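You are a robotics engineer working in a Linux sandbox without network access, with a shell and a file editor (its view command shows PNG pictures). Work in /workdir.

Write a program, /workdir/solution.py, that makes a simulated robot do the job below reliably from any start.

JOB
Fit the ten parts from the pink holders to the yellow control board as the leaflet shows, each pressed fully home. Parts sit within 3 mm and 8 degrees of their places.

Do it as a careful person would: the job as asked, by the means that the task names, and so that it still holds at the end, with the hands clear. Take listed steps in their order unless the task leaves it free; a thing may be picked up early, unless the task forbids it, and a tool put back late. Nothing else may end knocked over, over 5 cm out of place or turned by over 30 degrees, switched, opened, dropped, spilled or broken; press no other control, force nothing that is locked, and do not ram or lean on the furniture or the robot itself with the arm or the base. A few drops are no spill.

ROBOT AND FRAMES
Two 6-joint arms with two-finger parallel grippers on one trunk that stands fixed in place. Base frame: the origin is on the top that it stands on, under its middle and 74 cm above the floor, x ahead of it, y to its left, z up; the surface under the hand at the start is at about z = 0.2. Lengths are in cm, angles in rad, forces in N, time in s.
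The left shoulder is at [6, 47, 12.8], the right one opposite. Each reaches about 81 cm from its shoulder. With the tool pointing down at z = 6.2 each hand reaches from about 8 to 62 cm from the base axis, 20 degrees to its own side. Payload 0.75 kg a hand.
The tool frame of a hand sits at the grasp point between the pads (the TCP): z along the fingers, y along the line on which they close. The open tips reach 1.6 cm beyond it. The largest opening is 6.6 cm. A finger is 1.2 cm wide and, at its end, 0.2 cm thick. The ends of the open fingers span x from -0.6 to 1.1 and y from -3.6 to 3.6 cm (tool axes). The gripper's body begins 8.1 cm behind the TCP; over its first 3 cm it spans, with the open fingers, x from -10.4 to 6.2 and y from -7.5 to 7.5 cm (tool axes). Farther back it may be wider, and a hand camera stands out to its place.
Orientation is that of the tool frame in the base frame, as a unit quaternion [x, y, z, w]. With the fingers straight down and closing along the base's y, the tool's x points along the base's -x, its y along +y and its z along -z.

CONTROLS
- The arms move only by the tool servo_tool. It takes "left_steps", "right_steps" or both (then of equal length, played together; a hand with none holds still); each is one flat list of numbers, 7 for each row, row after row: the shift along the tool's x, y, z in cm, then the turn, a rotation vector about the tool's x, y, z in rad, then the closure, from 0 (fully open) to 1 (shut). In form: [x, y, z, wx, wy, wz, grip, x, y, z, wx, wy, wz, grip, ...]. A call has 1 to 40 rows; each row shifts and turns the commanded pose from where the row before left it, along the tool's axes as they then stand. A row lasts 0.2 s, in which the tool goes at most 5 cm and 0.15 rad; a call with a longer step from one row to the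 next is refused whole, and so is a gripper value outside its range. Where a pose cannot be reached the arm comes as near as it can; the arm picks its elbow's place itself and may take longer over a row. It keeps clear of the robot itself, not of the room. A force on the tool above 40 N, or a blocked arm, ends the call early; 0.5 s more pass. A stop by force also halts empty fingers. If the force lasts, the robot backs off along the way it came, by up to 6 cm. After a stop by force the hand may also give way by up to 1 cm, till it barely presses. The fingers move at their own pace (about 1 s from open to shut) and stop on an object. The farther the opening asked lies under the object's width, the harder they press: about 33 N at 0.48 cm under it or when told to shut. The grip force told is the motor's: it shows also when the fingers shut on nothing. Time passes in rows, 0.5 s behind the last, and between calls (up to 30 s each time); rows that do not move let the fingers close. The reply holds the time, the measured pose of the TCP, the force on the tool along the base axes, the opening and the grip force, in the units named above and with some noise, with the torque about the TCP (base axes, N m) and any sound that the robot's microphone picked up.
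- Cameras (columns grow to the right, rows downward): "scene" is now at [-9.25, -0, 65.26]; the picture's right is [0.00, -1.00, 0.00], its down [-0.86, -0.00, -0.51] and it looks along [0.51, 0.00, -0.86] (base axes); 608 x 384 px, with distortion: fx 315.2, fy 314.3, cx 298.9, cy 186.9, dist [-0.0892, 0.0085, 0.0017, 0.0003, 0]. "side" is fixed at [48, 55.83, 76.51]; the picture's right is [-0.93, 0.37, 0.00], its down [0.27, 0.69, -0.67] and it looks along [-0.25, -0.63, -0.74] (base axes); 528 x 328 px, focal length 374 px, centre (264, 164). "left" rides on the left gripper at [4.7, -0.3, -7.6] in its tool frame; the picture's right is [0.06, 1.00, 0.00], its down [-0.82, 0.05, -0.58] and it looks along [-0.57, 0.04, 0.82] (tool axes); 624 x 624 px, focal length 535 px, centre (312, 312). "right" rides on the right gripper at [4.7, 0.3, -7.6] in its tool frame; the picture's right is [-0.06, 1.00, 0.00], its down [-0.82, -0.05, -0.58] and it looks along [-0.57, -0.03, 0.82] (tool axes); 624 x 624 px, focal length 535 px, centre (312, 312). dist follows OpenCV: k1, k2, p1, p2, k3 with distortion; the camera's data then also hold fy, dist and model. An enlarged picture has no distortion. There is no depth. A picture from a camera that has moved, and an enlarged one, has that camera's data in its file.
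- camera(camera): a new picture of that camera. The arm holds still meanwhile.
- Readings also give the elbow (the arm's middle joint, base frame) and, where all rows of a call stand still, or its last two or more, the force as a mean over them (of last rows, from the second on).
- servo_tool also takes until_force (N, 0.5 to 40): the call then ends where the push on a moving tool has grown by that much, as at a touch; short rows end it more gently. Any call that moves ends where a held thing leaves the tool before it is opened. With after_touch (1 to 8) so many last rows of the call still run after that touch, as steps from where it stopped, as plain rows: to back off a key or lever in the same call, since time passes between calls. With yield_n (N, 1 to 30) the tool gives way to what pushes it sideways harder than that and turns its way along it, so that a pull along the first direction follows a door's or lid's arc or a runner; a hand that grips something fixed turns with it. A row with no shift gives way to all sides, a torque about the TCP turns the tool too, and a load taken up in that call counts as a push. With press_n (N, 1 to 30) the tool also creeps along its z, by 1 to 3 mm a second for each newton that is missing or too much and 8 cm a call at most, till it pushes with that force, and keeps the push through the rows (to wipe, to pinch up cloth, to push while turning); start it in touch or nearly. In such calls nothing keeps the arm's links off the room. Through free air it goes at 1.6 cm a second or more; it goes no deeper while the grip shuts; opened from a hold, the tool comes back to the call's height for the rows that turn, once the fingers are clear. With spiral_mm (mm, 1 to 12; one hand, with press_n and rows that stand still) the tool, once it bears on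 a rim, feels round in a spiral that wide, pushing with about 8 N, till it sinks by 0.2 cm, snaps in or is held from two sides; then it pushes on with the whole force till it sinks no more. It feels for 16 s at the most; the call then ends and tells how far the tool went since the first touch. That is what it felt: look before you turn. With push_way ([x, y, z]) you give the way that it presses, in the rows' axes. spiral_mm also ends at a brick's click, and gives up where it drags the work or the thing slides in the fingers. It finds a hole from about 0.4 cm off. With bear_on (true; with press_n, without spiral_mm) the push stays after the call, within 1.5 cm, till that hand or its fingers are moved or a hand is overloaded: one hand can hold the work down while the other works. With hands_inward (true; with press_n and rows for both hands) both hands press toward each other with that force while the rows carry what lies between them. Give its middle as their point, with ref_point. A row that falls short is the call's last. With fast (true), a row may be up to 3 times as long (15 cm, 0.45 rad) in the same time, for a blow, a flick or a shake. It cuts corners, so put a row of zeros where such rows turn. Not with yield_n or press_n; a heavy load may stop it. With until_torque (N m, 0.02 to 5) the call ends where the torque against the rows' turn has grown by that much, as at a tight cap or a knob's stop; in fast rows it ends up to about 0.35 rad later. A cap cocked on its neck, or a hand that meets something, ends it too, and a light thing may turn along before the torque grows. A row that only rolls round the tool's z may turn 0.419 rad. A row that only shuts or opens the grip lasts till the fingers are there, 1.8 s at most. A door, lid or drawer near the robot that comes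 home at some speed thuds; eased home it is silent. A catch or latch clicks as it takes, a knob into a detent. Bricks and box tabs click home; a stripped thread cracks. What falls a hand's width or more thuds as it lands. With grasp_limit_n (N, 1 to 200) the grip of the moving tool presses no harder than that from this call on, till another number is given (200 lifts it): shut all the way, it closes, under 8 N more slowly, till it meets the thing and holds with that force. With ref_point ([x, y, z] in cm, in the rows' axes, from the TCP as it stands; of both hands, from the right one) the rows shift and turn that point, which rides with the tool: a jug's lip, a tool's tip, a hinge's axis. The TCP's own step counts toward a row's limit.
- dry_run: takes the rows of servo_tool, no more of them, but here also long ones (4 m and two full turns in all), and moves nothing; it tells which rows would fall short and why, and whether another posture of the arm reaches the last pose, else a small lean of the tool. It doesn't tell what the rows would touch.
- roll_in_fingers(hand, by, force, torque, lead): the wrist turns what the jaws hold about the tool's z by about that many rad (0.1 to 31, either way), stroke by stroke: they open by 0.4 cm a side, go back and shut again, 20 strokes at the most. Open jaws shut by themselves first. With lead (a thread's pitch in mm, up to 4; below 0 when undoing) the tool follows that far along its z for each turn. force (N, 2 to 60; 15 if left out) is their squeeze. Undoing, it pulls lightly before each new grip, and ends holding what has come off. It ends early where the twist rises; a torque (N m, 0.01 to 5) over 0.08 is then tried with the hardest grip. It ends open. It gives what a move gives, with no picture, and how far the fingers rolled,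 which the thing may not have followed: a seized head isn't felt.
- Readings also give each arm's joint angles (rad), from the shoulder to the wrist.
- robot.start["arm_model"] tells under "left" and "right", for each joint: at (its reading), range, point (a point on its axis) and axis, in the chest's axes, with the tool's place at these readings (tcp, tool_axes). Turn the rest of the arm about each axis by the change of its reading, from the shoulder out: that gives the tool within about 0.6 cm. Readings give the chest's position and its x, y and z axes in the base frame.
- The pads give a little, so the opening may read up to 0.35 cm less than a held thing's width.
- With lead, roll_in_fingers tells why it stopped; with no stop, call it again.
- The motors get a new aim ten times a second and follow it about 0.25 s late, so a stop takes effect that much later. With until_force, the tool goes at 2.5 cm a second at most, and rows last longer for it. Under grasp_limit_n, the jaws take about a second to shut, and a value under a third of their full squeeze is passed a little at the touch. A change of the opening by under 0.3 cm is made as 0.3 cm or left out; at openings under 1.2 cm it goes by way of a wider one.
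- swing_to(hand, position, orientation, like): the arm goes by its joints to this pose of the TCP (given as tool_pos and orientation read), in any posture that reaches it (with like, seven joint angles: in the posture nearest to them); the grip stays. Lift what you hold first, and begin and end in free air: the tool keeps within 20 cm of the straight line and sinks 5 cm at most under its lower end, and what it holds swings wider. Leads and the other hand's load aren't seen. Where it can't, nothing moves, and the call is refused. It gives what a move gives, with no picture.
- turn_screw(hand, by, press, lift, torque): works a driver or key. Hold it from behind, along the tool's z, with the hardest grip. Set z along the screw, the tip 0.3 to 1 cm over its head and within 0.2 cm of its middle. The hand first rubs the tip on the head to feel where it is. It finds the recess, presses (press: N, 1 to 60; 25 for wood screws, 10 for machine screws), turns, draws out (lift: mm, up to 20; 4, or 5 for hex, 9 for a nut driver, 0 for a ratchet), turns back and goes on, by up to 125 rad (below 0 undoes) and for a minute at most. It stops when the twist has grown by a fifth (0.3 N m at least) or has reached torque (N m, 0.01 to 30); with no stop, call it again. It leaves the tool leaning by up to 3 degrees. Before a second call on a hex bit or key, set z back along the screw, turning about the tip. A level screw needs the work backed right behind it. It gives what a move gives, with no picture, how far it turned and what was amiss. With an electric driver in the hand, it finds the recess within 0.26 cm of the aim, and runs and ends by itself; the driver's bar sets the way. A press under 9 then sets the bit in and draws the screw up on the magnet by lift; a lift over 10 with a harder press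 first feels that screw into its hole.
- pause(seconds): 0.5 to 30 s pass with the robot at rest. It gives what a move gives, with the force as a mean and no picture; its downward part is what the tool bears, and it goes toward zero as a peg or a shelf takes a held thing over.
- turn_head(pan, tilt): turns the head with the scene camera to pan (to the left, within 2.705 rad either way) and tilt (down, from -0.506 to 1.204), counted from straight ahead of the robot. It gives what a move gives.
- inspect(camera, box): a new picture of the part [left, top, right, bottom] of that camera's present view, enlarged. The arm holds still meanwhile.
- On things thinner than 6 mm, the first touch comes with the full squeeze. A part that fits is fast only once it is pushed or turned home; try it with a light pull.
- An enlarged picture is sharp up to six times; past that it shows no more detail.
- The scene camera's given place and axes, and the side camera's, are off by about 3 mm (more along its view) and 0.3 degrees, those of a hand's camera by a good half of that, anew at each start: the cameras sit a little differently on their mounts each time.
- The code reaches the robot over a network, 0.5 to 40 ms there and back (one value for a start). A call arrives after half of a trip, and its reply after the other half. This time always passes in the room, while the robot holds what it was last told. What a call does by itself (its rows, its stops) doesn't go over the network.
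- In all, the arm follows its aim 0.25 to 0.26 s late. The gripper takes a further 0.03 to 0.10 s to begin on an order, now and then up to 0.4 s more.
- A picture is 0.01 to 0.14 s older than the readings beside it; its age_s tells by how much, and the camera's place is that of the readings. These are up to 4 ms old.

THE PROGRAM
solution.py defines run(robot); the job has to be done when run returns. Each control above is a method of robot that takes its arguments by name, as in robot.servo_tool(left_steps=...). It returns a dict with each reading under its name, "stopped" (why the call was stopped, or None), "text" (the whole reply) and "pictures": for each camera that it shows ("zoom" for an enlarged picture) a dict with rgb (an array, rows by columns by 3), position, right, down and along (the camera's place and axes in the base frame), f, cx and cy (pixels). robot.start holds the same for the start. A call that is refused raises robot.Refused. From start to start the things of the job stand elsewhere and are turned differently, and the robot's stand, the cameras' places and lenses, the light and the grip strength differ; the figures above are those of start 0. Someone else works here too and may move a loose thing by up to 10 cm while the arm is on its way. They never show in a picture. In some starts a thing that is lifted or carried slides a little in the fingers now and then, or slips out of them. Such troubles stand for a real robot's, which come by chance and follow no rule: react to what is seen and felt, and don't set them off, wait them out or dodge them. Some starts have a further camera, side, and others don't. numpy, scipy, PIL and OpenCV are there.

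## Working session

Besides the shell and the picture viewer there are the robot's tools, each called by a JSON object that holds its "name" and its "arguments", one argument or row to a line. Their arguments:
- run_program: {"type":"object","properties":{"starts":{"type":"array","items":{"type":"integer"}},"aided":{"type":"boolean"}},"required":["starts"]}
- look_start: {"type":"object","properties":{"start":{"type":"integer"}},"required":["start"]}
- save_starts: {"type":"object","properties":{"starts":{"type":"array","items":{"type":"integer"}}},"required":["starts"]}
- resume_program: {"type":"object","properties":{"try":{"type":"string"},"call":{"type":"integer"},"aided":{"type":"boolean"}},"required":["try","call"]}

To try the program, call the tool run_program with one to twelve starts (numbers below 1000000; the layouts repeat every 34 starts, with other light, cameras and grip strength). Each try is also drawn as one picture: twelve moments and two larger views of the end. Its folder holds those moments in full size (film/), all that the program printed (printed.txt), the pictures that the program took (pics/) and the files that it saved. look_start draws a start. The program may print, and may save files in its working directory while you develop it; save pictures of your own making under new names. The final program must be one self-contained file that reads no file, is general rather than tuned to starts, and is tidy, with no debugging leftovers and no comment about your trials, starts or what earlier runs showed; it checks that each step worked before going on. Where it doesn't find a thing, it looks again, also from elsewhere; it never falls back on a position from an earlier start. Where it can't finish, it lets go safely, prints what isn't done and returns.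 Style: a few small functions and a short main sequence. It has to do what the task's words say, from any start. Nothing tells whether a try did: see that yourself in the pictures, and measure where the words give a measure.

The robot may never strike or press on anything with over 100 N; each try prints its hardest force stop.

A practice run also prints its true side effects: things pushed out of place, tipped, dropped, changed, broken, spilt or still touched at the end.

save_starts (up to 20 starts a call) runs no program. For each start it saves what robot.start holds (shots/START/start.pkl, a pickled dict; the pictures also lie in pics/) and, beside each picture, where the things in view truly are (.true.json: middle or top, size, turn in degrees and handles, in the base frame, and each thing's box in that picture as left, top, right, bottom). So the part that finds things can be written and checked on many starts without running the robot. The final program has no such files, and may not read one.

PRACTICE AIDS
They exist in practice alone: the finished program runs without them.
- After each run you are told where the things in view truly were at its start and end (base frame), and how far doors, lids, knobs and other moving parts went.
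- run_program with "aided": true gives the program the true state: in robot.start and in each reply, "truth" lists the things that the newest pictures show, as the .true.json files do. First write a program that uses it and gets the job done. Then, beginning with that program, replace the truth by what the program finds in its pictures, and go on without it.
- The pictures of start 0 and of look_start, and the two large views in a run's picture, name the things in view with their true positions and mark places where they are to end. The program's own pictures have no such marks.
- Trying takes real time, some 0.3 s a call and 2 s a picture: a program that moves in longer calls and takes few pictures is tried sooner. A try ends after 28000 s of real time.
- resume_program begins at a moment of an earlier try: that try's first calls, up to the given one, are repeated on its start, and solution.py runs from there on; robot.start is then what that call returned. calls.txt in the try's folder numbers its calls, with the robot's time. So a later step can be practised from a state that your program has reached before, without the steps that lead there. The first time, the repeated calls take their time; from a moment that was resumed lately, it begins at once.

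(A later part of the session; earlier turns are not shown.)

```bash
cd /workdir && cat src/00* src/10* src/20* src/30* 2>/dev/null
```

```text
import sys; sys.path.insert(0,"/workdir/dev") #DBG
"""Fits ten loose parts to the control board.

Parts and board are known as simple solids whose edges are fitted to the pictures. A part that lies
on its side is stood upright by passing it from one hand to the other. It is then steered into its
socket by the hand camera, pressed home with the fingertips and checked. Lengths are in cm.
"""
import collections
import functools
import itertools

import cv2
import numpy as np
from numpy.linalg import inv, norm
from scipy.optimize import least_squares
from scipy.spatial import ConvexHull
from scipy.spatial.transform import Rotation

import dbg #DBG
PI, UP = np.pi, np.array([0, 0, 1.0])


class Setback(Exception):
    """A step did not work out; it may be tried afresh."""


# ---------------------------------------------------------------- geometry

def unit(v):
    return v / (norm(v, axis=-1, keepdims=True) + 1e-12)


def rot(x=0.0, y=0.0, z=0.0):
    """The rotation matrix of a rotation vector."""
    return cv2.Rodrigues(np.array([x, y, z], float))[0]


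def rotvec(R):
    return Rotation.from_matrix(R[:3, :3]).as_rotvec()


def frame(R=np.eye(3), p=(0, 0, 0)):
    T = np.eye(4)
    T[:3, :3], T[:3, 3] = R, p
    return T


def shift(x=0.0, y=0.0, z=0.0):
    return frame(p=(x, y, z))


def turn(x=0.0, y=0.0, z=0.0):
    return frame(rot(x, y, z))


def apply(T, points):
    return np.asarray(points) @ T[:3, :3].T + T[:3, 3]


def between(A, B, share):
    return frame(A[:3, :3] @ rot(*share * rotvec(inv(A) @ B)), A[:3, 3] + share * (B - A)[:3, 3])


def difference(A, B):
    """Shift and turn that lead from pose B to pose A, along the world's axes."""
    return np.r_[(A - B)[:3, 3], rotvec(A[:3, :3] @ B[:3, :3].T)]


def on_ray(eye, point, height):
    """Where the line of sight through a point reaches a height."""
    return eye + (point - eye) * (height - eye[2]) / np.minimum(point[..., 2:] - eye[2], -3)


def raising(direction):
    """The smallest rotation that makes a direction point up."""
    n = unit(np.array(direction, float))
    axis = unit(np.cross(n, [0, 0, 1])) if abs(n[2]) < 0.99999 else np.array([1.0, 0, 0])
    return rot(*axis * np.arccos(np.clip(n[2], -1, 1)))


# ---------------------------------------------------------------- kinematics

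UPPER_ARM, FOREARM, HAND = 30.594, 30.0, 20.0
SHOULDERS = {"left": np.array([6, 47, 12.8]), "right": np.array([6, -47, 12.8])}
JOINT_LOW = np.array([-2.9, -1.5, 0.3, -2.2, 0.3, -2.96])
JOINT_HIGH = np.array([2.9, 1.33, 2.8, 2.2, 2.1, 2.96])
WALL = -53.3
DOWN = np.diag([-1.0, 1, -1])


def chain(side, q):
    """Elbow, wrist and tool pose at the joint angles q."""
    upper = rot(z=q[0]) @ rot(y=q[1])
    fore = upper @ rot(y=q[2])
    tool = fore @ rot(z=q[3]) @ rot(y=q[4]) @ rot(z=q[5])
    elbow = SHOULDERS[side] + UPPER_ARM * upper[:, 2]
    wrist = elbow + FOREARM * fore[:, 2]
    return elbow, wrist, frame(tool, wrist + HAND * tool[:, 2])


def forward(side, q):
    return chain(side, q)[2]


def backward(side, T):
    """The joint angles for a tool pose; a pose out of reach gives a straight elbow."""
    wrist = T[:3, 3] - HAND * T[:3, 2] - SHOULDERS[side]
    d = np.clip(norm(wrist), 1, UPPER_ARM + FOREARM - 1e-6)
    azimuth = np.arctan2(wrist[1], wrist[0])
    lift = np.arccos(wrist[2] / norm(wrist)) - np.arccos((UPPER_ARM**2 + d * d - FOREARM**2) / (2 * UPPER_ARM * d))
    bend = np.arccos((d * d - UPPER_ARM**2 - FOREARM**2) / (2 * UPPER_ARM * FOREARM))
    W = (rot(z=azimuth) @ rot(y=lift + bend)).T @ T[:3, :3]
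    return np.array([azimuth, lift, bend, np.arctan2(W[1, 2], W[0, 2]), np.arccos(np.clip(W[2, 2], -1, 1)),
                     np.arctan2(W[2, 1], -W[2, 0])])


def jacobian(side, q, point):
    """How a point of the tool shifts and turns with each joint."""
    here = forward(side, q) @ shift(*point)
    return np.array([difference(forward(side, q + 1e-4 * step) @ shift(*point), here) for step in np.eye(6)]).T / 1e-4


def leeway(side, q):
    """How far the nearest joint is from the end of its useful range, or the right elbow from the wall beside it."""
    elbow = SHOULDERS[side][1] + (UPPER_ARM * np.sin(q[1]) - 6) * np.sin(q[0])
    return min((q - JOINT_LOW).min(), (JOINT_HIGH - q).min(), (elbow - WALL) / 10)


# ---------------------------------------------------------------- solids

PAINT = dict(yellow=(180, 155, 22), black=(52, 50, 48), hole=(15, 15, 15), rim=(150, 150, 140), mint=(62, 150, 95),
             grey=(135, 135, 130), white=(210, 205, 185), green=(45, 140, 50), red=(175, 35, 30),
             orange=(215, 105, 25), blue=(35, 70, 155), brass=(135, 95, 25), steel=(160, 155, 140),
             plate=(80, 80, 75), deepmint=(30, 85, 50), deepgrey=(75, 75, 70), pcb=(28, 66, 33),
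             bar=(42, 100, 54), gold=(150, 115, 60), digit=(120, 28, 24), screw=(110, 100, 85), case=(38, 38, 36),
             pink=(195, 150, 145), paper=(220, 220, 215))


def block(paint, x, y, dx, dy, z0, z1, fillet=0.0):
    corners = itertools.product((x - dx / 2, x + dx / 2), (y - dy / 2, y + dy / 2), (z0, z1))
    return paint, np.array(list(corners), float), fillet


def mark(paint, x, y, dx, dy, z):
    return block(paint, x, y, dx, dy, z - 0.01, z + 0.003)


def post(paint, x, y, diameter, z0, z1, fillet=0.0, sides=20):
    angles = np.arange(sides) * 2 * PI / sides
    ring = np.c_[np.cos(angles), np.sin(angles)] * diameter / 2 + [x, y]
    return paint, np.array([[*point, z] for point in ring for z in (z0, z1)]), fillet


def placed(solids, T):
    return [(paint, apply(T, corners), fillet) for paint, corners, fillet in solids]


def facets(corners, step):
    """The planes of a convex solid, and samples of its edges with direction and both face normals."""
    hull = ConvexHull(corners)
    normals, samples = hull.equations[:, :3], []
    for i, neighbours in enumerate(hull.neighbors):
        for j in neighbours[(neighbours > i) & (normals[neighbours] @ normals[i] < 0.999)]:
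            a, b = corners[np.intersect1d(hull.simplices[i], hull.simplices[j])]
            count = max(1, int(norm(b - a) / step))
            along = (np.arange(count)[:, None] + 0.5) / count
            rest = np.r_[(b - a) / count, normals[i], normals[j]]
            samples.append(np.c_[a + along * (b - a), np.tile(rest, (count, 1))])
    return np.unique(hull.equations.round(5) + 0.0, axis=0), np.vstack(samples)


class Shape:
    """A union of painted convex solids."""

    def __init__(self, solids, step=0.12):
        planes, samples = zip(*(facets(corners, step) for _, corners, _ in solids))
        self.solids = solids
        self.paint = np.array([PAINT[paint] for paint, _, _ in solids], float)
        self.corners = np.vstack([corners for _, corners, _ in solids])
        self.planes = np.vstack(planes).astype("f4")
        self.first = np.cumsum([0] + [len(p) for p in planes[:-1]])
        self.points, self.steps, self.normal1, self.normal2 = np.hsplit(np.vstack(samples), 4)
        self.owner = np.repeat(np.arange(len(solids)), [len(s) for s in samples])
        self.fillet = np.array([fillet for _, _, fillet in solids])[self.owner, None]
        self.outline = np.vstack([self.corners, self.points])

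    def distance(self, points):
        """A lower bound of each point's distance; negative inside."""
        heights = self.planes[:, :3] @ points.T.astype("f4") + self.planes[:, 3:]
        return np.min([part.max(0) for part in np.split(heights, self.first[1:])], axis=0)

    def cast(self, eye, rays):
        """For each ray the distance to the first solid, its index (-1 for none) and the plane hit."""
        slope = self.planes[:, :3] @ rays.T.astype("f4") + np.float32(1e-9)
        reach = -(self.planes[:, :3] @ eye + self.planes[:, 3]).astype("f4")[:, None] / slope
        inward, outward = np.where(slope < 0, reach, np.float32(0)), np.where(slope > 0, reach, np.float32(1e9))
        enter = np.array([part.max(0) for part in np.split(inward, self.first[1:])])
        enter[enter >= [part.min(0) for part in np.split(outward, self.first[1:])]] = 1e9
        depth = enter.min(0)
        return depth, np.where(depth < 1e9, enter.argmin(0), -1), (inward == depth).argmax(0)

    def edges(self, eye, wanted=True):
        """The edge samples seen from the eye: point, step along the edge, side vector, paint on both sides."""
        front1, front2 = [((eye - self.points) * n).sum(1) > 0 for n in (self.normal1, self.normal2)]
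        sharp = (self.normal1 * self.normal2).sum(1) < 0.75
        i = np.flatnonzero(((front1 ^ front2) | (front1 & sharp)) & wanted)
        sight = self.points[i] - eye
        side = unit(np.cross(self.steps[i], sight))
        (depth1, hit1, face1), (depth2, hit2, face2) = [self.cast(eye, unit(sight + e * side)) for e in (-0.015, 0.015)]
        paint1, paint2 = [np.where(hit[:, None] < 0, np.nan, self.paint[hit]) for hit in (hit1, hit2)]
        flush = (paint1 == paint2).all(1) & ((self.planes[face1, :3] * self.planes[face2, :3]).sum(1) > 0.9)
        own1, own2, far = hit1 == self.owner[i], hit2 == self.owner[i], norm(sight, axis=1) - 0.15
        seen = (own1 | own2) & ~flush & (own1 | (depth1 > far)) & (own2 | (depth2 > far))
        middle = unit(self.normal1[i] + self.normal2[i])
        out = np.where((front1 & front2)[i, None], middle, side * np.sign((side * middle).sum(1))[:, None])
        rounded = self.points[i] + self.fillet[i] * (out - middle / (middle * self.normal1[i]).sum(1)[:, None])
        return rounded[seen], self.steps[i][seen], side[seen], paint1[seen], paint2[seen]


def clearance(shape, T, other):
    """The gap between a shape at the pose T and another in its own frame."""
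    near = other.outline[norm(other.outline - T[:3, 3], axis=1) < 30]
    gap = other.distance(apply(T, shape.outline)).min()
    return min(gap, shape.distance(apply(inv(T), near)).min()) if len(near) else gap


# ---------------------------------------------------------------- the board, the parts and the hand

MAT, HOLDER_HEIGHT, BOARD_HEIGHT, OPENING, TIP = 0.2, 2.0, 2.56, 6.6, 1.6


def slot(x, y, dx, dy, z):
    return [block("rim", x, y, dx + 0.19, dy + 0.19, z - 0.01, z + 0.001), mark("hole", x, y, dx, dy, z)]


def board_solids():
    """The board as it looks, with its origin in the middle of its top."""
    solids = [block("yellow", 0, 0, 13.6, 22, -0.16, 0)]
    for y in (7.8, 2.2):
        solids += [block("black", 4, y, 3, 3, 0, 1.3, 0.02)] + slot(4.8, y, 0.11, 0.64, 1.3)
        solids += slot(4, y + 0.8, 0.64, 0.11, 1.3) + slot(4, y - 0.8, 0.64, 0.11, 1.3) + slot(3.3, y, 0.64, 0.11, 1.3)
    for y, colour in ((7.8, "green"), (2.2, "red"), (-3.4, "orange")):
        solids += [block("black", -0.4, y, 1.1, 3.2, 0, 1.4, 0.02), mark(colour, -1.45, y - 1.2, 0.44, 0.94, 0)]
        solids += slot(-0.4, y + 0.82, 0.11, 0.82, 1.4) + slot(-0.4, y - 0.82, 0.11, 0.82, 1.4)
    for y, width, colour in ((7.6, 3.35, "mint"), (2.2, 2.6, "grey")):
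        solids += [block(colour, -4.6, y, 1.8, width, 0, 1, 0.02), mark("deep" + colour, -4.75, y, 0.57, width - 0.6, 1),
                   mark("deep" + colour, -4.08, y + width / 2 - 0.55, 0.2, 0.32, 1)]
    solids += [block("white", -4.6, -4, 1.6, 4.6, 0, 1, 0.02), mark("grey", -4.6, -3.3, 0.64, 2.18, 1),
               mark("grey", -4.3, -5.7, 0.48, 0.48, 1), block("white", 4.2, -5.8, 0.9, 4.6, 0, 1.1, 0.02),
               mark("grey", 4.2, -5.1, 0.34, 2.48, 1.1), mark("grey", 4.2, -7.15, 0.34, 1.18, 1.1)]
    return solids


BOARD = Shape(board_solids(), 0.2)
BOARD_BULK = [s for s in board_solids() if np.ptp(s[1][:, 2]) > 0.1] + [
    block("plate", 0, 0, 15.6, 24, MAT - BOARD_HEIGHT, MAT + 0.4 - BOARD_HEIGHT),
    block("steel", -0.8, -8.8, 1.3, 1.3, 0, 0.7), block("steel", -0.8, -8.8, 0.6, 0.6, 0, 2.2),
    block("black", 5.7, 5, 0.8, 0.8, 0, 1.2), block("black", 3.6, -1.3, 2, 0.8, 0, 1.2),
    *(block("brass", x, y, 0.6, 0.6, -2, 0.2) for x in (-6.2, 6.2) for y in (-10.4, 10.4))]
ROBOT_BULK = [post("case", 0, 0, 11, 0, 9, sides=8), post("case", -2, 0, 7, 0, 22, sides=8),
              *(post("case", 5, y, 19, 0, 14, sides=8) for y in (-47, 47))]


HOLDER = Shape([block("pink", 0, 0, 15.2, 10.8, 0.3, 1.8, 0.1), block("case", 0, 0, 15.6, 11.2, 0, 0.3)], 0.3)


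def finger(gap, sign):
    sections = ((TIP, -0.35, 0.85, 0, 0.2), (-4.4, -2.2, 2.7, 0.3, 2.8), (-8, -2.2, 2.7, 0.5, 2.9))
    return "case", np.array([[x, sign * (gap / 2 + y), z] for z, x0, x1, y0, y1 in sections
                             for x in (x0, x1) for y in (y0, y1)]), 0.0


@functools.lru_cache(None)
def hand_shape(gap, whole=True):
    body = [block("case", 0, 0, 6, 15, -11, -8.1), block("case", 4.6, 0, 3.2, 1.8, -11, -7.7),
            block("case", -7.3, 0, 8.8, 4.6, -13.4, -8.4), block("case", 0, 0, 7, 7, -23, -11)]
    return Shape([finger(gap, 1), finger(gap, -1)] + body * whole, 0.5)


class Part:
    """A part in the frame of its seat: the origin under the middle of its body, z up."""

    def __init__(self, name, solids, seat, lies, stands=(), twins=(), spins=1, sunk=0.0, bore=0.0):
        """lies, stands: the directions that point up when it rests firmly, or less so; twins: other poses that look
        nearly alike; spins: in how many ways it fits; sunk: its depth in a holder; bore: how far it goes onto a shaft."""
        self.name, self.seat, self.sunk = name, shift(*seat), sunk
        self.lies, self.rests = lies, [*lies, *stands]
        self.shape, self.twins = Shape(solids), [np.eye(4), *twins]
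        self.spins, self.round = [turn(z=2 * PI * k / spins) for k in range(spins)], spins > 2
        low, high = self.shape.corners.min(0), self.shape.corners.max(0)
        self.body, self.middle = np.array([*(high - low)[:2], high[2]]), (low + high) / 2
        self.stroke, self.tip = bore or -low[2], np.array([0, 0, low[2]])
        self.bulk = [solid for solid in solids if np.ptp(solid[1], axis=0).min() > 0.05]


FLAT = [(1, 0, 0), (-1, 0, 0)]
ON_END, UPRIGHT, UPSIDE_DOWN = [(0, 1, 0), (0, -1, 0)], [(0, 0, 1)], [(0, 0, -1)]
ASKEW = [up for up in itertools.product((-1, 0, 1), repeat=3) if np.abs(up).sum() > 1]


def fuse(colour, y):
    solids = [block(colour, 0, 0, 0.8, 2.86, 0, 2.1, 0.1), block(colour, 0, 0, 0.87, 2.9, 1.84, 2.14, 0.07),
              *(block("steel", 0, side, 0.09, 0.81, -1.25, 0) for side in (-0.82, 0.82))]
    return Part(f"{colour} fuse", solids, (-0.4, y, 1.4), FLAT[:1], ON_END[:1] + UPSIDE_DOWN, spins=2)


def relay(name, y):
    solids = [block("blue", 0, 0, 2.6, 2.6, 0, 2.5, 0.17), block("brass", 0.8, 0, 0.09, 0.62, -1.1, 0),
              *(block("brass", *place, 0.62, 0.09, -1.1, 0) for place in ((0, 0.8), (0, -0.8), (-0.7, 0))),
              mark("white", -0.9, 0, 0.4, 2.2, 2.5)]
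    return Part(f"relay {name}", solids, (4, y, 1.3), FLAT + ON_END + UPSIDE_DOWN, UPRIGHT,
                [turn(z=k * PI / 2) for k in (1, 2, 3)])


def card():
    solids = [block("bar", 0, 0, 0.58, 5, 2.5, 3.3, 0.09), block("pcb", 0, 0, 0.15, 5, 0, 2.6),
              block("pcb", 0, 0.7, 0.15, 2.26, -0.8, 0), block("pcb", 0, -1.35, 0.15, 0.96, -0.8, 0),
              block("gold", -0.07, 0.8, 0.02, 1.4, 0.5, 1.9), block("case", -0.13, 0.8, 0.12, 0.96, 0.72, 1.68),
              *(block("gold", -0.07, y, 0.02, 0.2, z, z + 0.34) for y in (-1.7, -1.2, -0.7) for z in (0.51, 1.43))]
    return Part("controller card", solids, (4.2, -5.8, 1.1), FLAT, UPRIGHT, [turn(z=PI)], sunk=0.8)


def plug(name, colour, poles, y):
    width = 0.75 * poles
    solids = [block(colour, 0, 0, 1.4, width, 0, 1.64, 0.08), block(colour, -0.15, 0, 0.54, width - 0.3, -0.8, 0, 0.02),
              block(colour, 0.52, width / 2 - 0.39, 0.17, 0.3, -0.8, 0, 0.02),
              *(post("screw", 0.095, 0.75 * (i + 0.5) - width / 2, 0.55, 1.63, 1.7, sides=10) for i in range(poles))]
    return Part(f"{name} plug", solids, (-4.6, y, 1), FLAT + UPSIDE_DOWN, ON_END + UPRIGHT, [turn(z=PI)])


def display():
    solids = [block("case", 0, 0, 2.2, 4.6, 0, 1.3, 0.04), mark("digit", 0, 0, 1.88, 4.26, 1.3),
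              block("case", 0, 0.7, 0.42, 2, -0.8, 0), block("case", 0.31, -1.7, 0.28, 0.28, -0.8, 0),
              *(mark("white", -0.67, y, 0.17, 0.17, 1.303) for y in (0.7, -0.61, -1.92))]
    tilted = [(0.64, 0, 0.77), (-0.64, 0, 0.77)]
    return Part("display", solids, (-4.6, -4, 1), FLAT + UPSIDE_DOWN + tilted, ON_END + UPRIGHT, [turn(z=PI)])


def knob():
    body = np.vstack([post("case", 0, 0, 2.01, 0, 1.41)[1], post("case", 0, 0, 1.72, 1, 1.6)[1]])
    solids = [("case", body, 0.0), post("hole", 0, 0, 0.65, -0.003, 0.01, sides=10)]
    return Part("knob", solids, (-0.8, -8.8, 1.14), FLAT[:1] + UPRIGHT + UPSIDE_DOWN, (), [shift(z=1.6) @ turn(x=PI)],
                spins=12, bore=1.05)


def parts_in_order():
    return [fuse("green", 7.8), fuse("red", 2.2), fuse("orange", -3.4), relay("K1", 7.8), relay("K2", 2.2), card(),
            plug("green", "mint", 4, 7.6), plug("grey", "grey", 3, 2.2), display(), knob()]
```

```bash
cd /workdir && cat src/40* src/50*
```

```text
# ---------------------------------------------------------------- fitting shapes to pictures

def camera_pose(picture):
    axes = Rotation.from_matrix(np.array([picture["right"], picture["down"], picture["along"]]).T)
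    return frame(axes.as_matrix(), picture["position"])


def grid(xs, ys):
    return np.dstack(np.meshgrid(xs, ys))


class View:
    """An undistorted picture, the camera's pose, and the (shape, pose) pairs that may hide things in it."""

    def __init__(self, picture, pose, gain=1.0, blockers=()):
        self.image = cv2.GaussianBlur(picture["rgb"] * np.float32(gain), (0, 0), 0.7)
        self.f, self.centre = picture["f"], np.array([picture["cx"], picture["cy"]]) - 0.5
        self.size = np.array(self.image.shape[1::-1])
        self.pose, self.eye, self.blockers = pose, pose[:3, 3], list(blockers)

    def pixels(self, points):
        local = (points - self.eye) @ self.pose[:3, :3]
        return local[..., :2] / np.maximum(local[..., 2:], 0.1) * self.f + self.centre

    def rays(self, pixels):
        flat = (pixels - self.centre) / self.f
        return unit(np.concatenate([flat, np.ones_like(flat[..., :1])], -1)) @ self.pose[:3, :3].T

    def colours(self, pixels, blur=0.0):
        image = cv2.GaussianBlur(self.image, (0, 0), blur) if blur > 0.6 else self.image
        return cv2.remap(image, pixels.astype("f4"), None, cv2.INTER_LINEAR, borderMode=cv2.BORDER_REPLICATE)

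    def cast(self, shape, T, rays):
        return shape.cast(apply(inv(T), self.eye), rays @ T[:3, :3])

    def inside(self, pixels):
        return ((pixels > 2) & (pixels < self.size - 3)).all(-1)

    def shows(self, points):
        seen = self.inside(self.pixels(points))
        for shape, T in self.blockers:
            sight = points[seen] - self.eye
            seen[seen] = self.cast(shape, T, unit(sight))[0] > norm(sight, axis=1) - 0.1
        return seen

    def scale(self, point):
        """Pixels per cm at a point."""
        return self.f / max(1.0, (point - self.eye) @ self.pose[:3, 2])


def likeness(colours, paint):
    """From 0 to 1: how well colours agree with a paint in hue and, loosely, in brightness."""
    hue = ((unit(colours + 25) - unit(paint + 25)) ** 2).sum(-1)
    light = np.abs(np.log((colours.sum(-1) + 40) / (paint.sum(-1) + 40)) + 0.1)
    return np.exp(-hue / 0.13**2 / 2 - (np.maximum(light - 0.35, 0) / 0.3) ** 2 / 2)


def visible_edges(shape, T, view):
    points, steps, sides, paint1, paint2 = shape.edges(apply(inv(T), view.eye), view.inside(view.pixels(apply(T, shape.points))))
    seen = view.shows(apply(T, points))
    return points[seen], steps[seen], sides[seen], paint1[seen], paint2[seen]


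def match(edges, T, view, reach):
    """For each edge sample the best picture edge across it: its pixel, the normal, a weight, the sample's length."""
    points, steps, sides, paint1, paint2 = edges
    pixels = view.pixels(apply(T, points))
    along = view.pixels(apply(T, points + steps)) - pixels
    normals = unit(along[:, ::-1] * [1, -1])
    normals *= np.sign(((view.pixels(apply(T, points + 0.01 * sides)) - pixels) * normals).sum(1))[:, None]
    offsets = np.arange(-reach - 3, reach + 4.0)
    profile = view.colours(pixels[:, None] + offsets[:, None] * normals[:, None])
    slope = (profile[:, 4:-2] - profile[:, 2:-4]) / 2
    open1, open2 = np.isnan(paint1[:, :1]), np.isnan(paint2[:, :1])
    paint1, paint2 = np.where(open1, paint2, paint1)[:, None], np.where(open2, paint1, paint2)[:, None]
    like1, like2 = likeness(profile[:, 1:-5], paint1), likeness(profile[:, 5:-1], paint2)
    agree = np.where(open1, 1 - 0.7 * like1, 0.15 + 0.85 * like1) * np.where(open2, 1 - 0.7 * like2, 0.15 + 0.85 * like2)
    strength = np.where((paint1 != paint2).any(2), np.maximum((slope * unit(paint2 - paint1)).sum(2), 0), norm(slope, axis=2))
    peak = (strength[:, 1:-1] > strength[:, :-2]) & (strength[:, 1:-1] >= strength[:, 2:])
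    score = peak * (strength / (strength + 4) * agree)[:, 1:-1] * np.exp(-(offsets[4:-4] / reach) ** 2)
    rows, best = np.arange(len(points)), score.argmax(1)
    a, b, c = strength[rows, best], strength[rows, best + 1], strength[rows, best + 2]
    offset = offsets[best + 4] + np.clip((a - c) / (2 * (a - 2 * b + c) - 1e-6), -0.5, 0.5)
    return pixels + offset[:, None] * normals, normals, score[rows, best], norm(along, axis=1)


def fit(shape, T, view, spread, reaches=(8, 5, 3, 3), prior=None, axes=np.eye(3)):
    """Moves a shape till its edges lie on the picture's.

    spread says how far it may stray from the prior pose, along and about the given axes."""
    prior, axes = T if prior is None else prior, np.kron(np.eye(2), axes)
    stiffness = axes * 8 / np.array(spread) ** 2 @ axes.T
    for reach in reaches:
        edges = visible_edges(shape, T, view)
        if len(edges[0]) < 10:
            break
        targets, normals, weights, _ = match(edges, T, view, reach)
        for _ in range(3):
            points = apply(T, edges[0])
            local = (points - view.eye) @ view.pose[:3, :3]
            error = ((targets - view.pixels(points)) * normals).sum(1)
            pull = np.c_[normals, -(normals * local[:, :2]).sum(1) / local[:, 2]] * view.f / local[:, 2:] @ view.pose[:3, :3].T
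            J = np.c_[pull, np.cross(points - T[:3, 3], pull)]
            weighted = J.T * weights / (1 + (error / (reach / 3)) ** 2)
            step = np.linalg.solve(weighted @ J + stiffness, weighted @ error + stiffness @ difference(prior, T))
            T = frame(rot(*step[3:]) @ T[:3, :3], T[:3, 3] + step[:3])
    return T


def agreement(shape, T, view):
    """The length of edge that the picture bears out and the length in view, in cm."""
    edges = visible_edges(shape, T, view)
    if len(edges[0]) < 10:
        return 0.0, 1e-6
    targets, normals, weights, lengths = match(edges, T, view, 4)
    scale = view.scale(T[:3, 3])
    error = ((targets - view.pixels(apply(T, edges[0]))) * normals).sum(1) / max(1, scale / 35)
    return lengths @ (weights * np.exp(-error**2 / 2)) / scale, lengths.sum() / scale


class Patch:
    """Maps of the edge directions and paints around a place in a view, for trying many poses quickly."""
    SCALE = 16

    def __init__(self, part, view, place, radius):
        self.part, self.view, self.radius = part, view, radius
        self.zoom = self.SCALE / view.scale(place)
        half = int((radius + 3.6) * self.SCALE)
        self.width, self.origin = 2 * half + 1, view.pixels(place) - half / self.zoom
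        pixels = grid(np.arange(self.width), np.arange(self.width)) / self.zoom + self.origin
        image = view.colours(pixels, 0.4 / self.zoom)
        coarse = view.rays(pixels[::3, ::3]).reshape(-1, 3) * (norm(place - view.eye) - 0.4) + view.eye
        seen = view.shows(coarse).reshape(pixels[::3, ::3].shape[:2]).astype("f4")
        seen = cv2.resize(seen, image.shape[:2])
        light = np.log(image + 20)
        gx, gy = cv2.Sobel(light, -1, 1, 0) / 8, cv2.Sobel(light, -1, 0, 1) / 8
        xx, yy, xy = (gx * gx).mean(2), (gy * gy).mean(2), (gx * gy).mean(2)
        angle, strength = np.arctan2(2 * xy, xx - yy) / 2, (xx + yy) / (xx + yy + 0.022**2)
        edges = np.array([cv2.GaussianBlur(cv2.dilate(strength * np.cos(angle - k * PI / 8) ** 8, np.ones((3, 3))), (0, 0), 0.8)
                          for k in range(8)])
        self.edges = (edges - 0.5 * edges.mean(0) - 0.25) * seen
        self.paints = np.array([(2 * likeness(image, paint) * novelty(image, self.SCALE) - 1) * seen
                                for paint in part.shape.paint], "f4")

    def cells(self, points):
        return (self.view.pixels(points) - self.origin) * self.zoom

    def score(self, T, shifts=np.zeros((1, 2), int)):
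        shape, stride = self.part.shape, [1, self.width]
        points, steps = shape.edges(apply(inv(T), self.view.eye))[:2]
        cells = self.cells(apply(T, points))
        along = self.cells(apply(T, points + steps)) - cells
        bins = np.round(np.arctan2(along[:, 1], along[:, 0]) / PI * 8 + 4).astype(int) % 8
        low, high = cells.min(0).astype(int), cells.max(0)
        area = grid(np.arange(low[0], high[0], 3), np.arange(low[1], high[1], 3)).reshape(-1, 2).astype(int)
        hit = self.view.cast(shape, T, self.view.rays(area / self.zoom + self.origin))[1]
        edge = self.edges.take((bins * self.width**2 + cells.round().astype(int) @ stride)[:, None] + shifts @ stride, mode="clip")
        paint = self.paints.take((hit * self.width**2 + area @ stride)[hit >= 0, None] + shifts @ stride, mode="clip")
        return norm(along, axis=1) @ edge / self.SCALE + paint.sum(0) * (3 / self.SCALE) ** 2

    def slide(self, T, normal):
        """The best place for the part within the plane with this normal, and its score."""
        steps = np.arange(-self.radius * self.SCALE, self.radius * self.SCALE + 1, 2 if self.radius > 0.7 else 1).astype(int)
        shifts = grid(steps, steps).reshape(-1, 2)
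        scores = self.score(T, shifts)
        ray = self.view.rays(self.view.pixels(T[:3, 3]) + shifts[scores.argmax()] / self.zoom)
        return scores.max(), frame(T[:3, :3], self.view.eye + ray * ((T[:3, 3] - self.view.eye) @ normal) / (ray @ normal))

    def evidence(self, T):
        found, length = agreement(self.part.shape, T, self.view)
        return 1.5 * (found - 0.15 * length) + 0.5 * self.score(T)[0]

    def quality(self, T):
        """The evidence for each cm of edge in view: about 0.2 to 0.8 where the pose is right, else under 0.05."""
        return self.evidence(T) / max(5.0, agreement(self.part.shape, T, self.view)[1])


def novelty(image, scale):
    """From 0 to 1: how much each pixel stands out from the background around it."""
    small = cv2.resize(np.clip(image, 0, 255).astype("u1"), None, fx=4 / scale, fy=4 / scale, interpolation=cv2.INTER_AREA)
    background = cv2.resize(cv2.medianBlur(small, 29), image.shape[1::-1]).astype("f4")
    return 1 - np.exp(-(np.log((image + 20) / (background + 20)) ** 2).mean(2) / 0.08**2)


def resting(part, R, place, floor):
    lowest = (part.shape.corners @ R.T)[:, 2].min() + part.sunk * (R[2, 2] > 0.9)
    return frame(R, [*(place - R @ part.middle)[:2], floor - lowest])


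def floors(world, eye, place):
    """The heights of the surfaces on which a thing that is seen toward a place may rest."""
    return [MAT] + [floor for floor in (HOLDER_HEIGHT, BOARD_HEIGHT) if world.distance(np.array(
        [[*on_ray(eye, place, floor + z)[:2], floor - 0.08] for z in (0.5, 1.1, 1.7)])).min() < 0]


def search(part, view, place, world, ups):
    """The poses in which the part may lie toward a place, as (evidence, quality, pose), best first."""
    found, body = [], part.shape.corners[part.shape.corners[:, 2] > 0.3]
    for floor in floors(world, view.eye, place):
        spot, peaks = on_ray(view.eye, place, floor + 1), []
        patch = Patch(part, view, spot, 1.8)
        for up in ups:
            yaws = [0.0] if part.round and not any(up[:2]) else np.arange(30) * PI / 15
            ring = [patch.slide(resting(part, rot(z=yaw) @ raising(up), spot, floor), UP) for yaw in yaws]
            peaks += [ring[i] for i in range(len(ring)) if ring[i][0] >= max(ring[i - 1][0], ring[(i + 1) % len(ring)][0])]
        for _, T in sorted(peaks, key=lambda peak: -peak[0])[:10]:
            T = fit(part.shape, T, view, (0.6, 0.6, 0.25, 0.3, 0.3, 0.4), (12, 8, 5, 3, 3) if ups is ASKEW else (8, 5, 3, 3))
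            buried = max(0, -0.2 - world.distance(apply(T, body)).min())
            found.append((patch.evidence(T) - 6 * buried, patch.quality(T), T))
    return sorted(found, key=lambda entry: -entry[0])


def follow(part, T, view, spread, axes=np.eye(3)):
    """Finds a part again near a pose; returns the new pose and the patch of the view around it."""
    patch = Patch(part, view, apply(T, part.middle), max(0.4, 2 * spread[0]))
    return fit(part.shape, patch.slide(T, view.pose[:3, 2])[1], view, spread, prior=T, axes=axes), patch


def fit_board(view, T, slack):
    """The board's pose in a view that may be aimed wrongly by `slack` pixels, and the share of its edges found."""
    if slack > 12:
        pixels = grid(*(np.arange(-slack, size + slack, 6) for size in view.size))
        rays = view.rays(pixels.reshape(-1, 2))
        expected = (view.cast(BOARD, T, rays)[1] == 0).reshape(pixels.shape[:2]).astype("f4") * 2 - 1
        seen = view.shows(view.eye + 12 * rays).reshape(expected.shape)
        yellow = (likeness(view.colours(pixels), BOARD.paint[0]) * 2 - 1) * seen
        margin = slack // 6
        scores = cv2.matchTemplate(expected, yellow[margin:-margin, margin:-margin].astype("f4"), cv2.TM_CCORR)
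        across, down = (margin - np.array(cv2.minMaxLoc(scores)[3])) * 6 / view.f
        T = view.pose @ turn(-down, across) @ inv(view.pose) @ T
    spread = np.array([1, 1, 1, 0.05, 0.05, 0.05]) * min(1, slack / 40)
    T = fit(BOARD, T, view, spread, (20, 14, 9, 5, 3, 3) if slack > 12 else (12, 7, 4, 3))
    found, length = agreement(BOARD, T, view)
    return T, found / length


def white_balance(view, T):
    """The gains that give the tops of the white sockets their nominal colour."""
    points = apply(T, [[x, y, z] for x, middle, z in ((-5.2, -4, 1), (-3.95, -4, 1), (3.88, -5.8, 1.1), (4.52, -5.8, 1.1))
                       for y in middle + np.arange(-2, 2.1, 0.25)])
    points = points[view.shows(points)]
    return PAINT["white"] / np.median(view.colours(view.pixels(points)[None])[0], axis=0) if len(points) > 10 else np.ones(3)


# ---------------------------------------------------------------- one arm

SAG = np.array([0, -12, 0, 0, 0, 0]) * 1e-3
SLACK = np.array([3, 9, 4, 2.5, 1.5, 5]) * 1e-3
STILL = np.array([0.5, 0.6, 1, 2, 2, 4]) * 1e-3
STIFFNESS = np.array([240, 240, 240, 60, 60, 30]) * 100.0
PARKED = {"left": frame(DOWN, (24, 36, 20)), "right": frame(DOWN, (30, -36, 20))}


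class Arm:
    """Works in true poses: it makes up for the joints' zero errors, their sag and their friction."""

    def __init__(self, cell, side):
        self.cell, self.side = cell, side
        self.offset, self.base, self.bias = np.zeros(6), np.zeros(3), SAG
        self.aim = self.joints()
        self.given_mount = self.mount = inv(self.pose()) @ camera_pose(cell.robot.start["pictures"][side])
        self.grip, self.gain, self.held = 0.0, np.ones(3), None

    @property
    def other(self):
        return self.cell.arms["left" if self.side == "right" else "right"]

    @property
    def gap(self):
        return self.cell.reply[self.side + "_finger_gap"]

    @property
    def hand(self):
        return hand_shape(round(self.gap, 1))

    def joints(self):
        reply = self.cell.reply
        R = Rotation.from_quat(reply[self.side + "_orientation"]).as_matrix()
        return backward(self.side, frame(R, reply[self.side + "_tool_pos"])) + self.offset

    def pose(self, q=None):
        return shift(*self.base) @ forward(self.side, self.joints() if q is None else q)

    def solve(self, T):
        return backward(self.side, shift(*-self.base) @ T)

    def leeway(self, T):
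        return leeway(self.side, self.solve(T) - self.offset)

    def play(self, aims, rest=1, **options):
        """Sends the joints through these aims."""
        rows = []
        for aim in aims:
            for count in itertools.count(1):
                poses = [forward(self.side, self.aim + (aim - self.aim) * k / count) for k in range(count + 1)]
                steps = [inv(a) @ b for a, b in zip(poses, poses[1:])]
                if all(norm(step[:3, 3]) < 3.5 and np.trace(step) > 2 + 2 * np.cos(0.14) for step in steps):
                    break
            rows += [[*step[:3, 3], *rotvec(step), self.grip] for step in steps]
            self.aim = aim
        rows += [[0] * 6 + [self.grip]] * rest
        for first in range(0, len(rows), 40):
            numbers = [float(number) for row in rows[first:first + 40] for number in row]
            self.cell.reply = self.cell.robot.servo_tool(**{self.side + "_steps": numbers}, **options)
            dbg.moved(self) #DBG
            if self.cell.reply["stopped"]:
                self.aim = self.joints() - self.offset
                return False
        return True

    def open(self, gap):
        self.grip = float(np.clip(1 - gap / OPENING, 0, 1))
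        self.play([])

    def glide(self, goal, pace=1.0, learn=True):
        """Goes straight to a pose, `pace` cm a row. Learns from where it comes to rest, unless it touches."""
        start, target = self.pose(), self.solve(goal)
        way, change = difference(goal, start), target - self.joints()
        count = int(max(norm(way[:3]) / pace, norm(way[3:]) / 0.1)) + 1
        moving, lead = np.abs(change) > STILL, self.bias + SLACK * np.sign(change) - self.offset
        done = self.play([np.where(moving, self.solve(between(start, goal, (k + 1) / count)) + lead, self.aim)
                          for k in range(count)])
        if done and learn:
            self.bias = self.bias + 0.5 * moving * np.clip(target - self.joints(), -0.015, 0.015)
        return done

    def settle(self, goal, tolerance, pace=1.0):
        """Glides to a pose and corrects what is left, a few times at most."""
        for attempt in range(4):
            moved, error = self.glide(goal, pace), norm(difference(goal, self.pose())[:3])
            if not moved or (attempt > 1 and error > 0.6):
                raise Setback(f"the {self.side} arm met something")
            if error < tolerance * (1 + attempt / 4):
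                break

    def dive(self, drop, force, point):
        """Lowers a point of the tool by `drop`, and then loads the joints' springs with a force straight down."""
        J = jacobian(self.side, self.joints(), point)
        low, load = self.aim - drop * inv(J)[:, 2], -force * J[2] / STIFFNESS
        self.play([(self.aim + low) / 2, low, low + load / 2, low + load], rest=2)

    def push(self, force, point, rows=3):
        """Sets the joints' springs so that a point of the tool presses straight down with this force."""
        q = self.joints()
        goal = q - self.offset + self.bias - force * jacobian(self.side, q, point)[2] / STIFFNESS
        return self.play(np.linspace(self.aim, goal, rows + 1)[1:])

    def press(self, forces, point):
        """Bears down harder and harder till something snaps home, and eases off again. Tells whether it snapped."""
        for force in forces:
            going = self.push(force, point)
            snapped = "snap" in self.cell.reply["text"]
            dbg.say("push", force, self.cell.reply[self.side + "_contact_force"], apply(self.pose(), point), snapped) #DBG
            if snapped or not going:
                break
        if going:
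            self.push(force, point, 1)
            dbg.say("push", force, self.cell.reply[self.side + "_contact_force"], apply(self.pose(), point)) #DBG
        self.push(0, point)
        return snapped

    def room(self, T, hand):
        """The least gap between the hand at this pose and the table, the things on it and the other hand."""
        gaps = [apply(T, hand.corners)[:, 2].min() - MAT, clearance(hand, T, self.cell.world)]
        relative = inv(self.other.pose()) @ T
        return min(gaps + [clearance(hand, relative, self.other.hand)] * bool(norm(relative[:3, 3]) < 40))

    def travel(self, goal):
        """Goes by the joints to a pose in free air, by a detour where the direct way is not clear."""
        start, margin = self.pose(), 3.0 if self.held else 1.5
        needed = min(margin, self.room(start, self.hand) - 0.3, self.room(goal, self.hand) - 0.3)
        high = [shift(z=max(2, 14 - T[2, 3])) @ T for T in (start, goal)]
        middle = frame(DOWN, (24, SHOULDERS[self.side][1] / 3, 18))
        best = None
        for stops in ([], high[:1], high[1:], high, [middle], [high[0], middle, high[1]]):
            path = [self.joints()] + [self.solve(T) for T in stops + [goal]]
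            samples = np.vstack([np.linspace(a, b, 3 + int(np.abs(b - a) @ [20, 20, 15, 8, 8, 4]))[1:]
                                 for a, b in zip(path, path[1:])])
            if min(leeway(self.side, q - self.offset) for q in samples) < min(-0.05, leeway(self.side, self.aim) - 0.02):
                continue
            room = min(self.room(self.pose(q), self.hand) for q in samples)
            best = (room, path) if best is None or room > best[0] else best
            if room >= needed:
                break
        if best is None or best[0] < min(needed, 0.5):
            raise Setback(f"no clear way for the {self.side} arm")
        arrived = self.play([q - self.offset + self.bias for q in best[1][1:]], rest=2)
        if not arrived or np.abs(self.joints() - best[1][-1]).max() > 0.07:
            dbg.say("OFF", (self.joints() - best[1][-1]) * 1e3) #DBG
            self.aim = self.joints() - self.offset + SAG * arrived
            raise Setback(f"the {self.side} arm was held up")

    def park(self):
        if norm(difference(self.pose(), PARKED[self.side])[:3]) > 4:
            self.travel(PARKED[self.side])

    def view(self, target=None, zoom=1.0):
        """A picture of the hand camera, enlarged about a point."""
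        robot, picture = self.cell.robot, self.cell.robot.start["pictures"][self.side]
        if zoom > 1:
            local = apply(inv(self.pose() @ self.mount), target)
            reply = robot.inspect(camera=self.side, box=zoom_box(picture, local, zoom))
        else:
            reply = robot.camera(camera=self.side)
        picture = next(iter(reply["pictures"].values()))
        q = backward(self.side, camera_pose(picture) @ inv(self.given_mount)) + self.offset
        blockers = [(hand_shape(round(self.gap, 1), False), self.pose(q)), (self.other.hand, self.other.pose())]
        view = View(picture, self.pose(q) @ self.mount, self.gain, blockers)
        view.joints, view.tool = q, self.pose(q)
        dbg.shot(view, picture, reply, self) #DBG
        return view

    def viewpoint(self, target, heading, slant, distance):
        """The tool pose from which the hand camera looks at a point, with this heading and slant from the vertical."""
        R = rot(z=heading) @ DOWN @ rot(y=0.61 - slant)
        return frame(R, target - R @ (self.mount[:3, 3] + distance * self.mount[:3, 2]))

    def look(self, target, heading, slant=0.6, distance=17.0, points=None):
        """Brings the camera as near to the wanted viewpoint as it can get while it sees the points well."""
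        options = []
        for swing, tilt, back in itertools.product(np.arange(-8, 8) * PI / 8, (0.1, 0.35, 0.6, 0.85), (0, 5)):
            T = self.viewpoint(target, heading + swing, tilt, distance + back)
            if self.leeway(T) > 0.03:
                options.append((abs(swing) + 1.5 * abs(tilt - slant) + 0.15 * back, T))
        best = (np.inf, None)
        for cost, T in sorted(options, key=lambda option: option[0]):
            if cost < best[0] and self.room(T, self.hand) > 1.8:
                if points is not None:
                    eye = (T @ self.mount)[:3, 3]
                    cost += 8 * np.mean(self.cell.world.cast(eye, unit(points - eye))[0] < norm(points - eye, axis=1) - 0.3)
                best = (cost, T) if cost < best[0] else best
        if best[1] is None:
            raise Setback(f"the {self.side} hand cannot look there")
        self.travel(best[1])

    def calibrate(self):
        """Finds the joints' zero errors from views of the board."""
        board, sign, sights, gains = self.cell.board, np.sign(SHOULDERS[self.side][1]), [], []
        for heading, slant, distance, y in ((0, 0.6, 26, 0), (-1.5, 0.8, 22, -2), (-1.2, 0.35, 20, 4), (-2.8, 0.6, 19, 3),
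                                            (1.5, 0.6, 19, 3), (0.2, 0.85, 18, 5), (0, 0.45, 17, -3)):
            self.look(apply(board, [0, sign * y, 0]), sign * heading, slant, distance)
            view = self.view()
            T, share = fit_board(view, board, 96 if len(sights) < 3 else 48)
            dbg.draw("calibrate", view, [(BOARD, T)], share, difference(T, board)) #DBG
            if share > 0.25:
                gains.append(white_balance(view, T) * self.gain)
                self.gain = np.median(gains, axis=0)
                sights.append((view.joints - self.offset, board @ inv(T) @ view.pose))
                self.adjust(sights)
        self.park()
        if len(sights) < 4:
            raise Setback(f"the {self.side} camera did not make out the board")

    def adjust(self, sights):
        """Fits the zero errors, the base and the camera mount to pairs of joint readings and true camera poses."""
        def misfit(values):
            self.offset, self.base = values[:6], values[6:9]
            self.mount = self.given_mount @ frame(rot(*values[12:]), values[9:12])
            errors = [difference(self.pose(q + self.offset) @ self.mount @ shift(z=12), seen @ shift(z=12)) for q, seen in sights]
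            return np.r_[np.ravel(errors / np.repeat([0.1, 0.004], 3)), values / np.repeat([0.05, 0.05, 0.25, 0.15, 0.003], 3)]
        residue = misfit(least_squares(misfit, np.zeros(15), loss="soft_l1", f_scale=2, x_scale="jac").x)
        dbg.say("adjust", self.offset * 1e3, self.base, difference(self.mount, self.given_mount)[:3], np.abs(residue[:-15]).reshape(-1, 6).max(0)) #DBG


def zoom_box(picture, local, zoom):
    """The box of a camera's picture that is enlarged about a point, given in the camera's axes."""
    flat, size = local[:2] / local[2], np.array(picture["rgb"].shape[1::-1])
    k1, k2 = picture.get("dist", (0, 0))[:2]
    pixel = flat * (1 + k1 * (flat @ flat) + k2 * (flat @ flat) ** 2) * picture["f"] + [picture["cx"], picture["cy"]]
    corner = np.clip(pixel - size / zoom / 2, 0, size - size / zoom)
    return [int(value) for value in (*corner, *(corner + size / zoom))]
```

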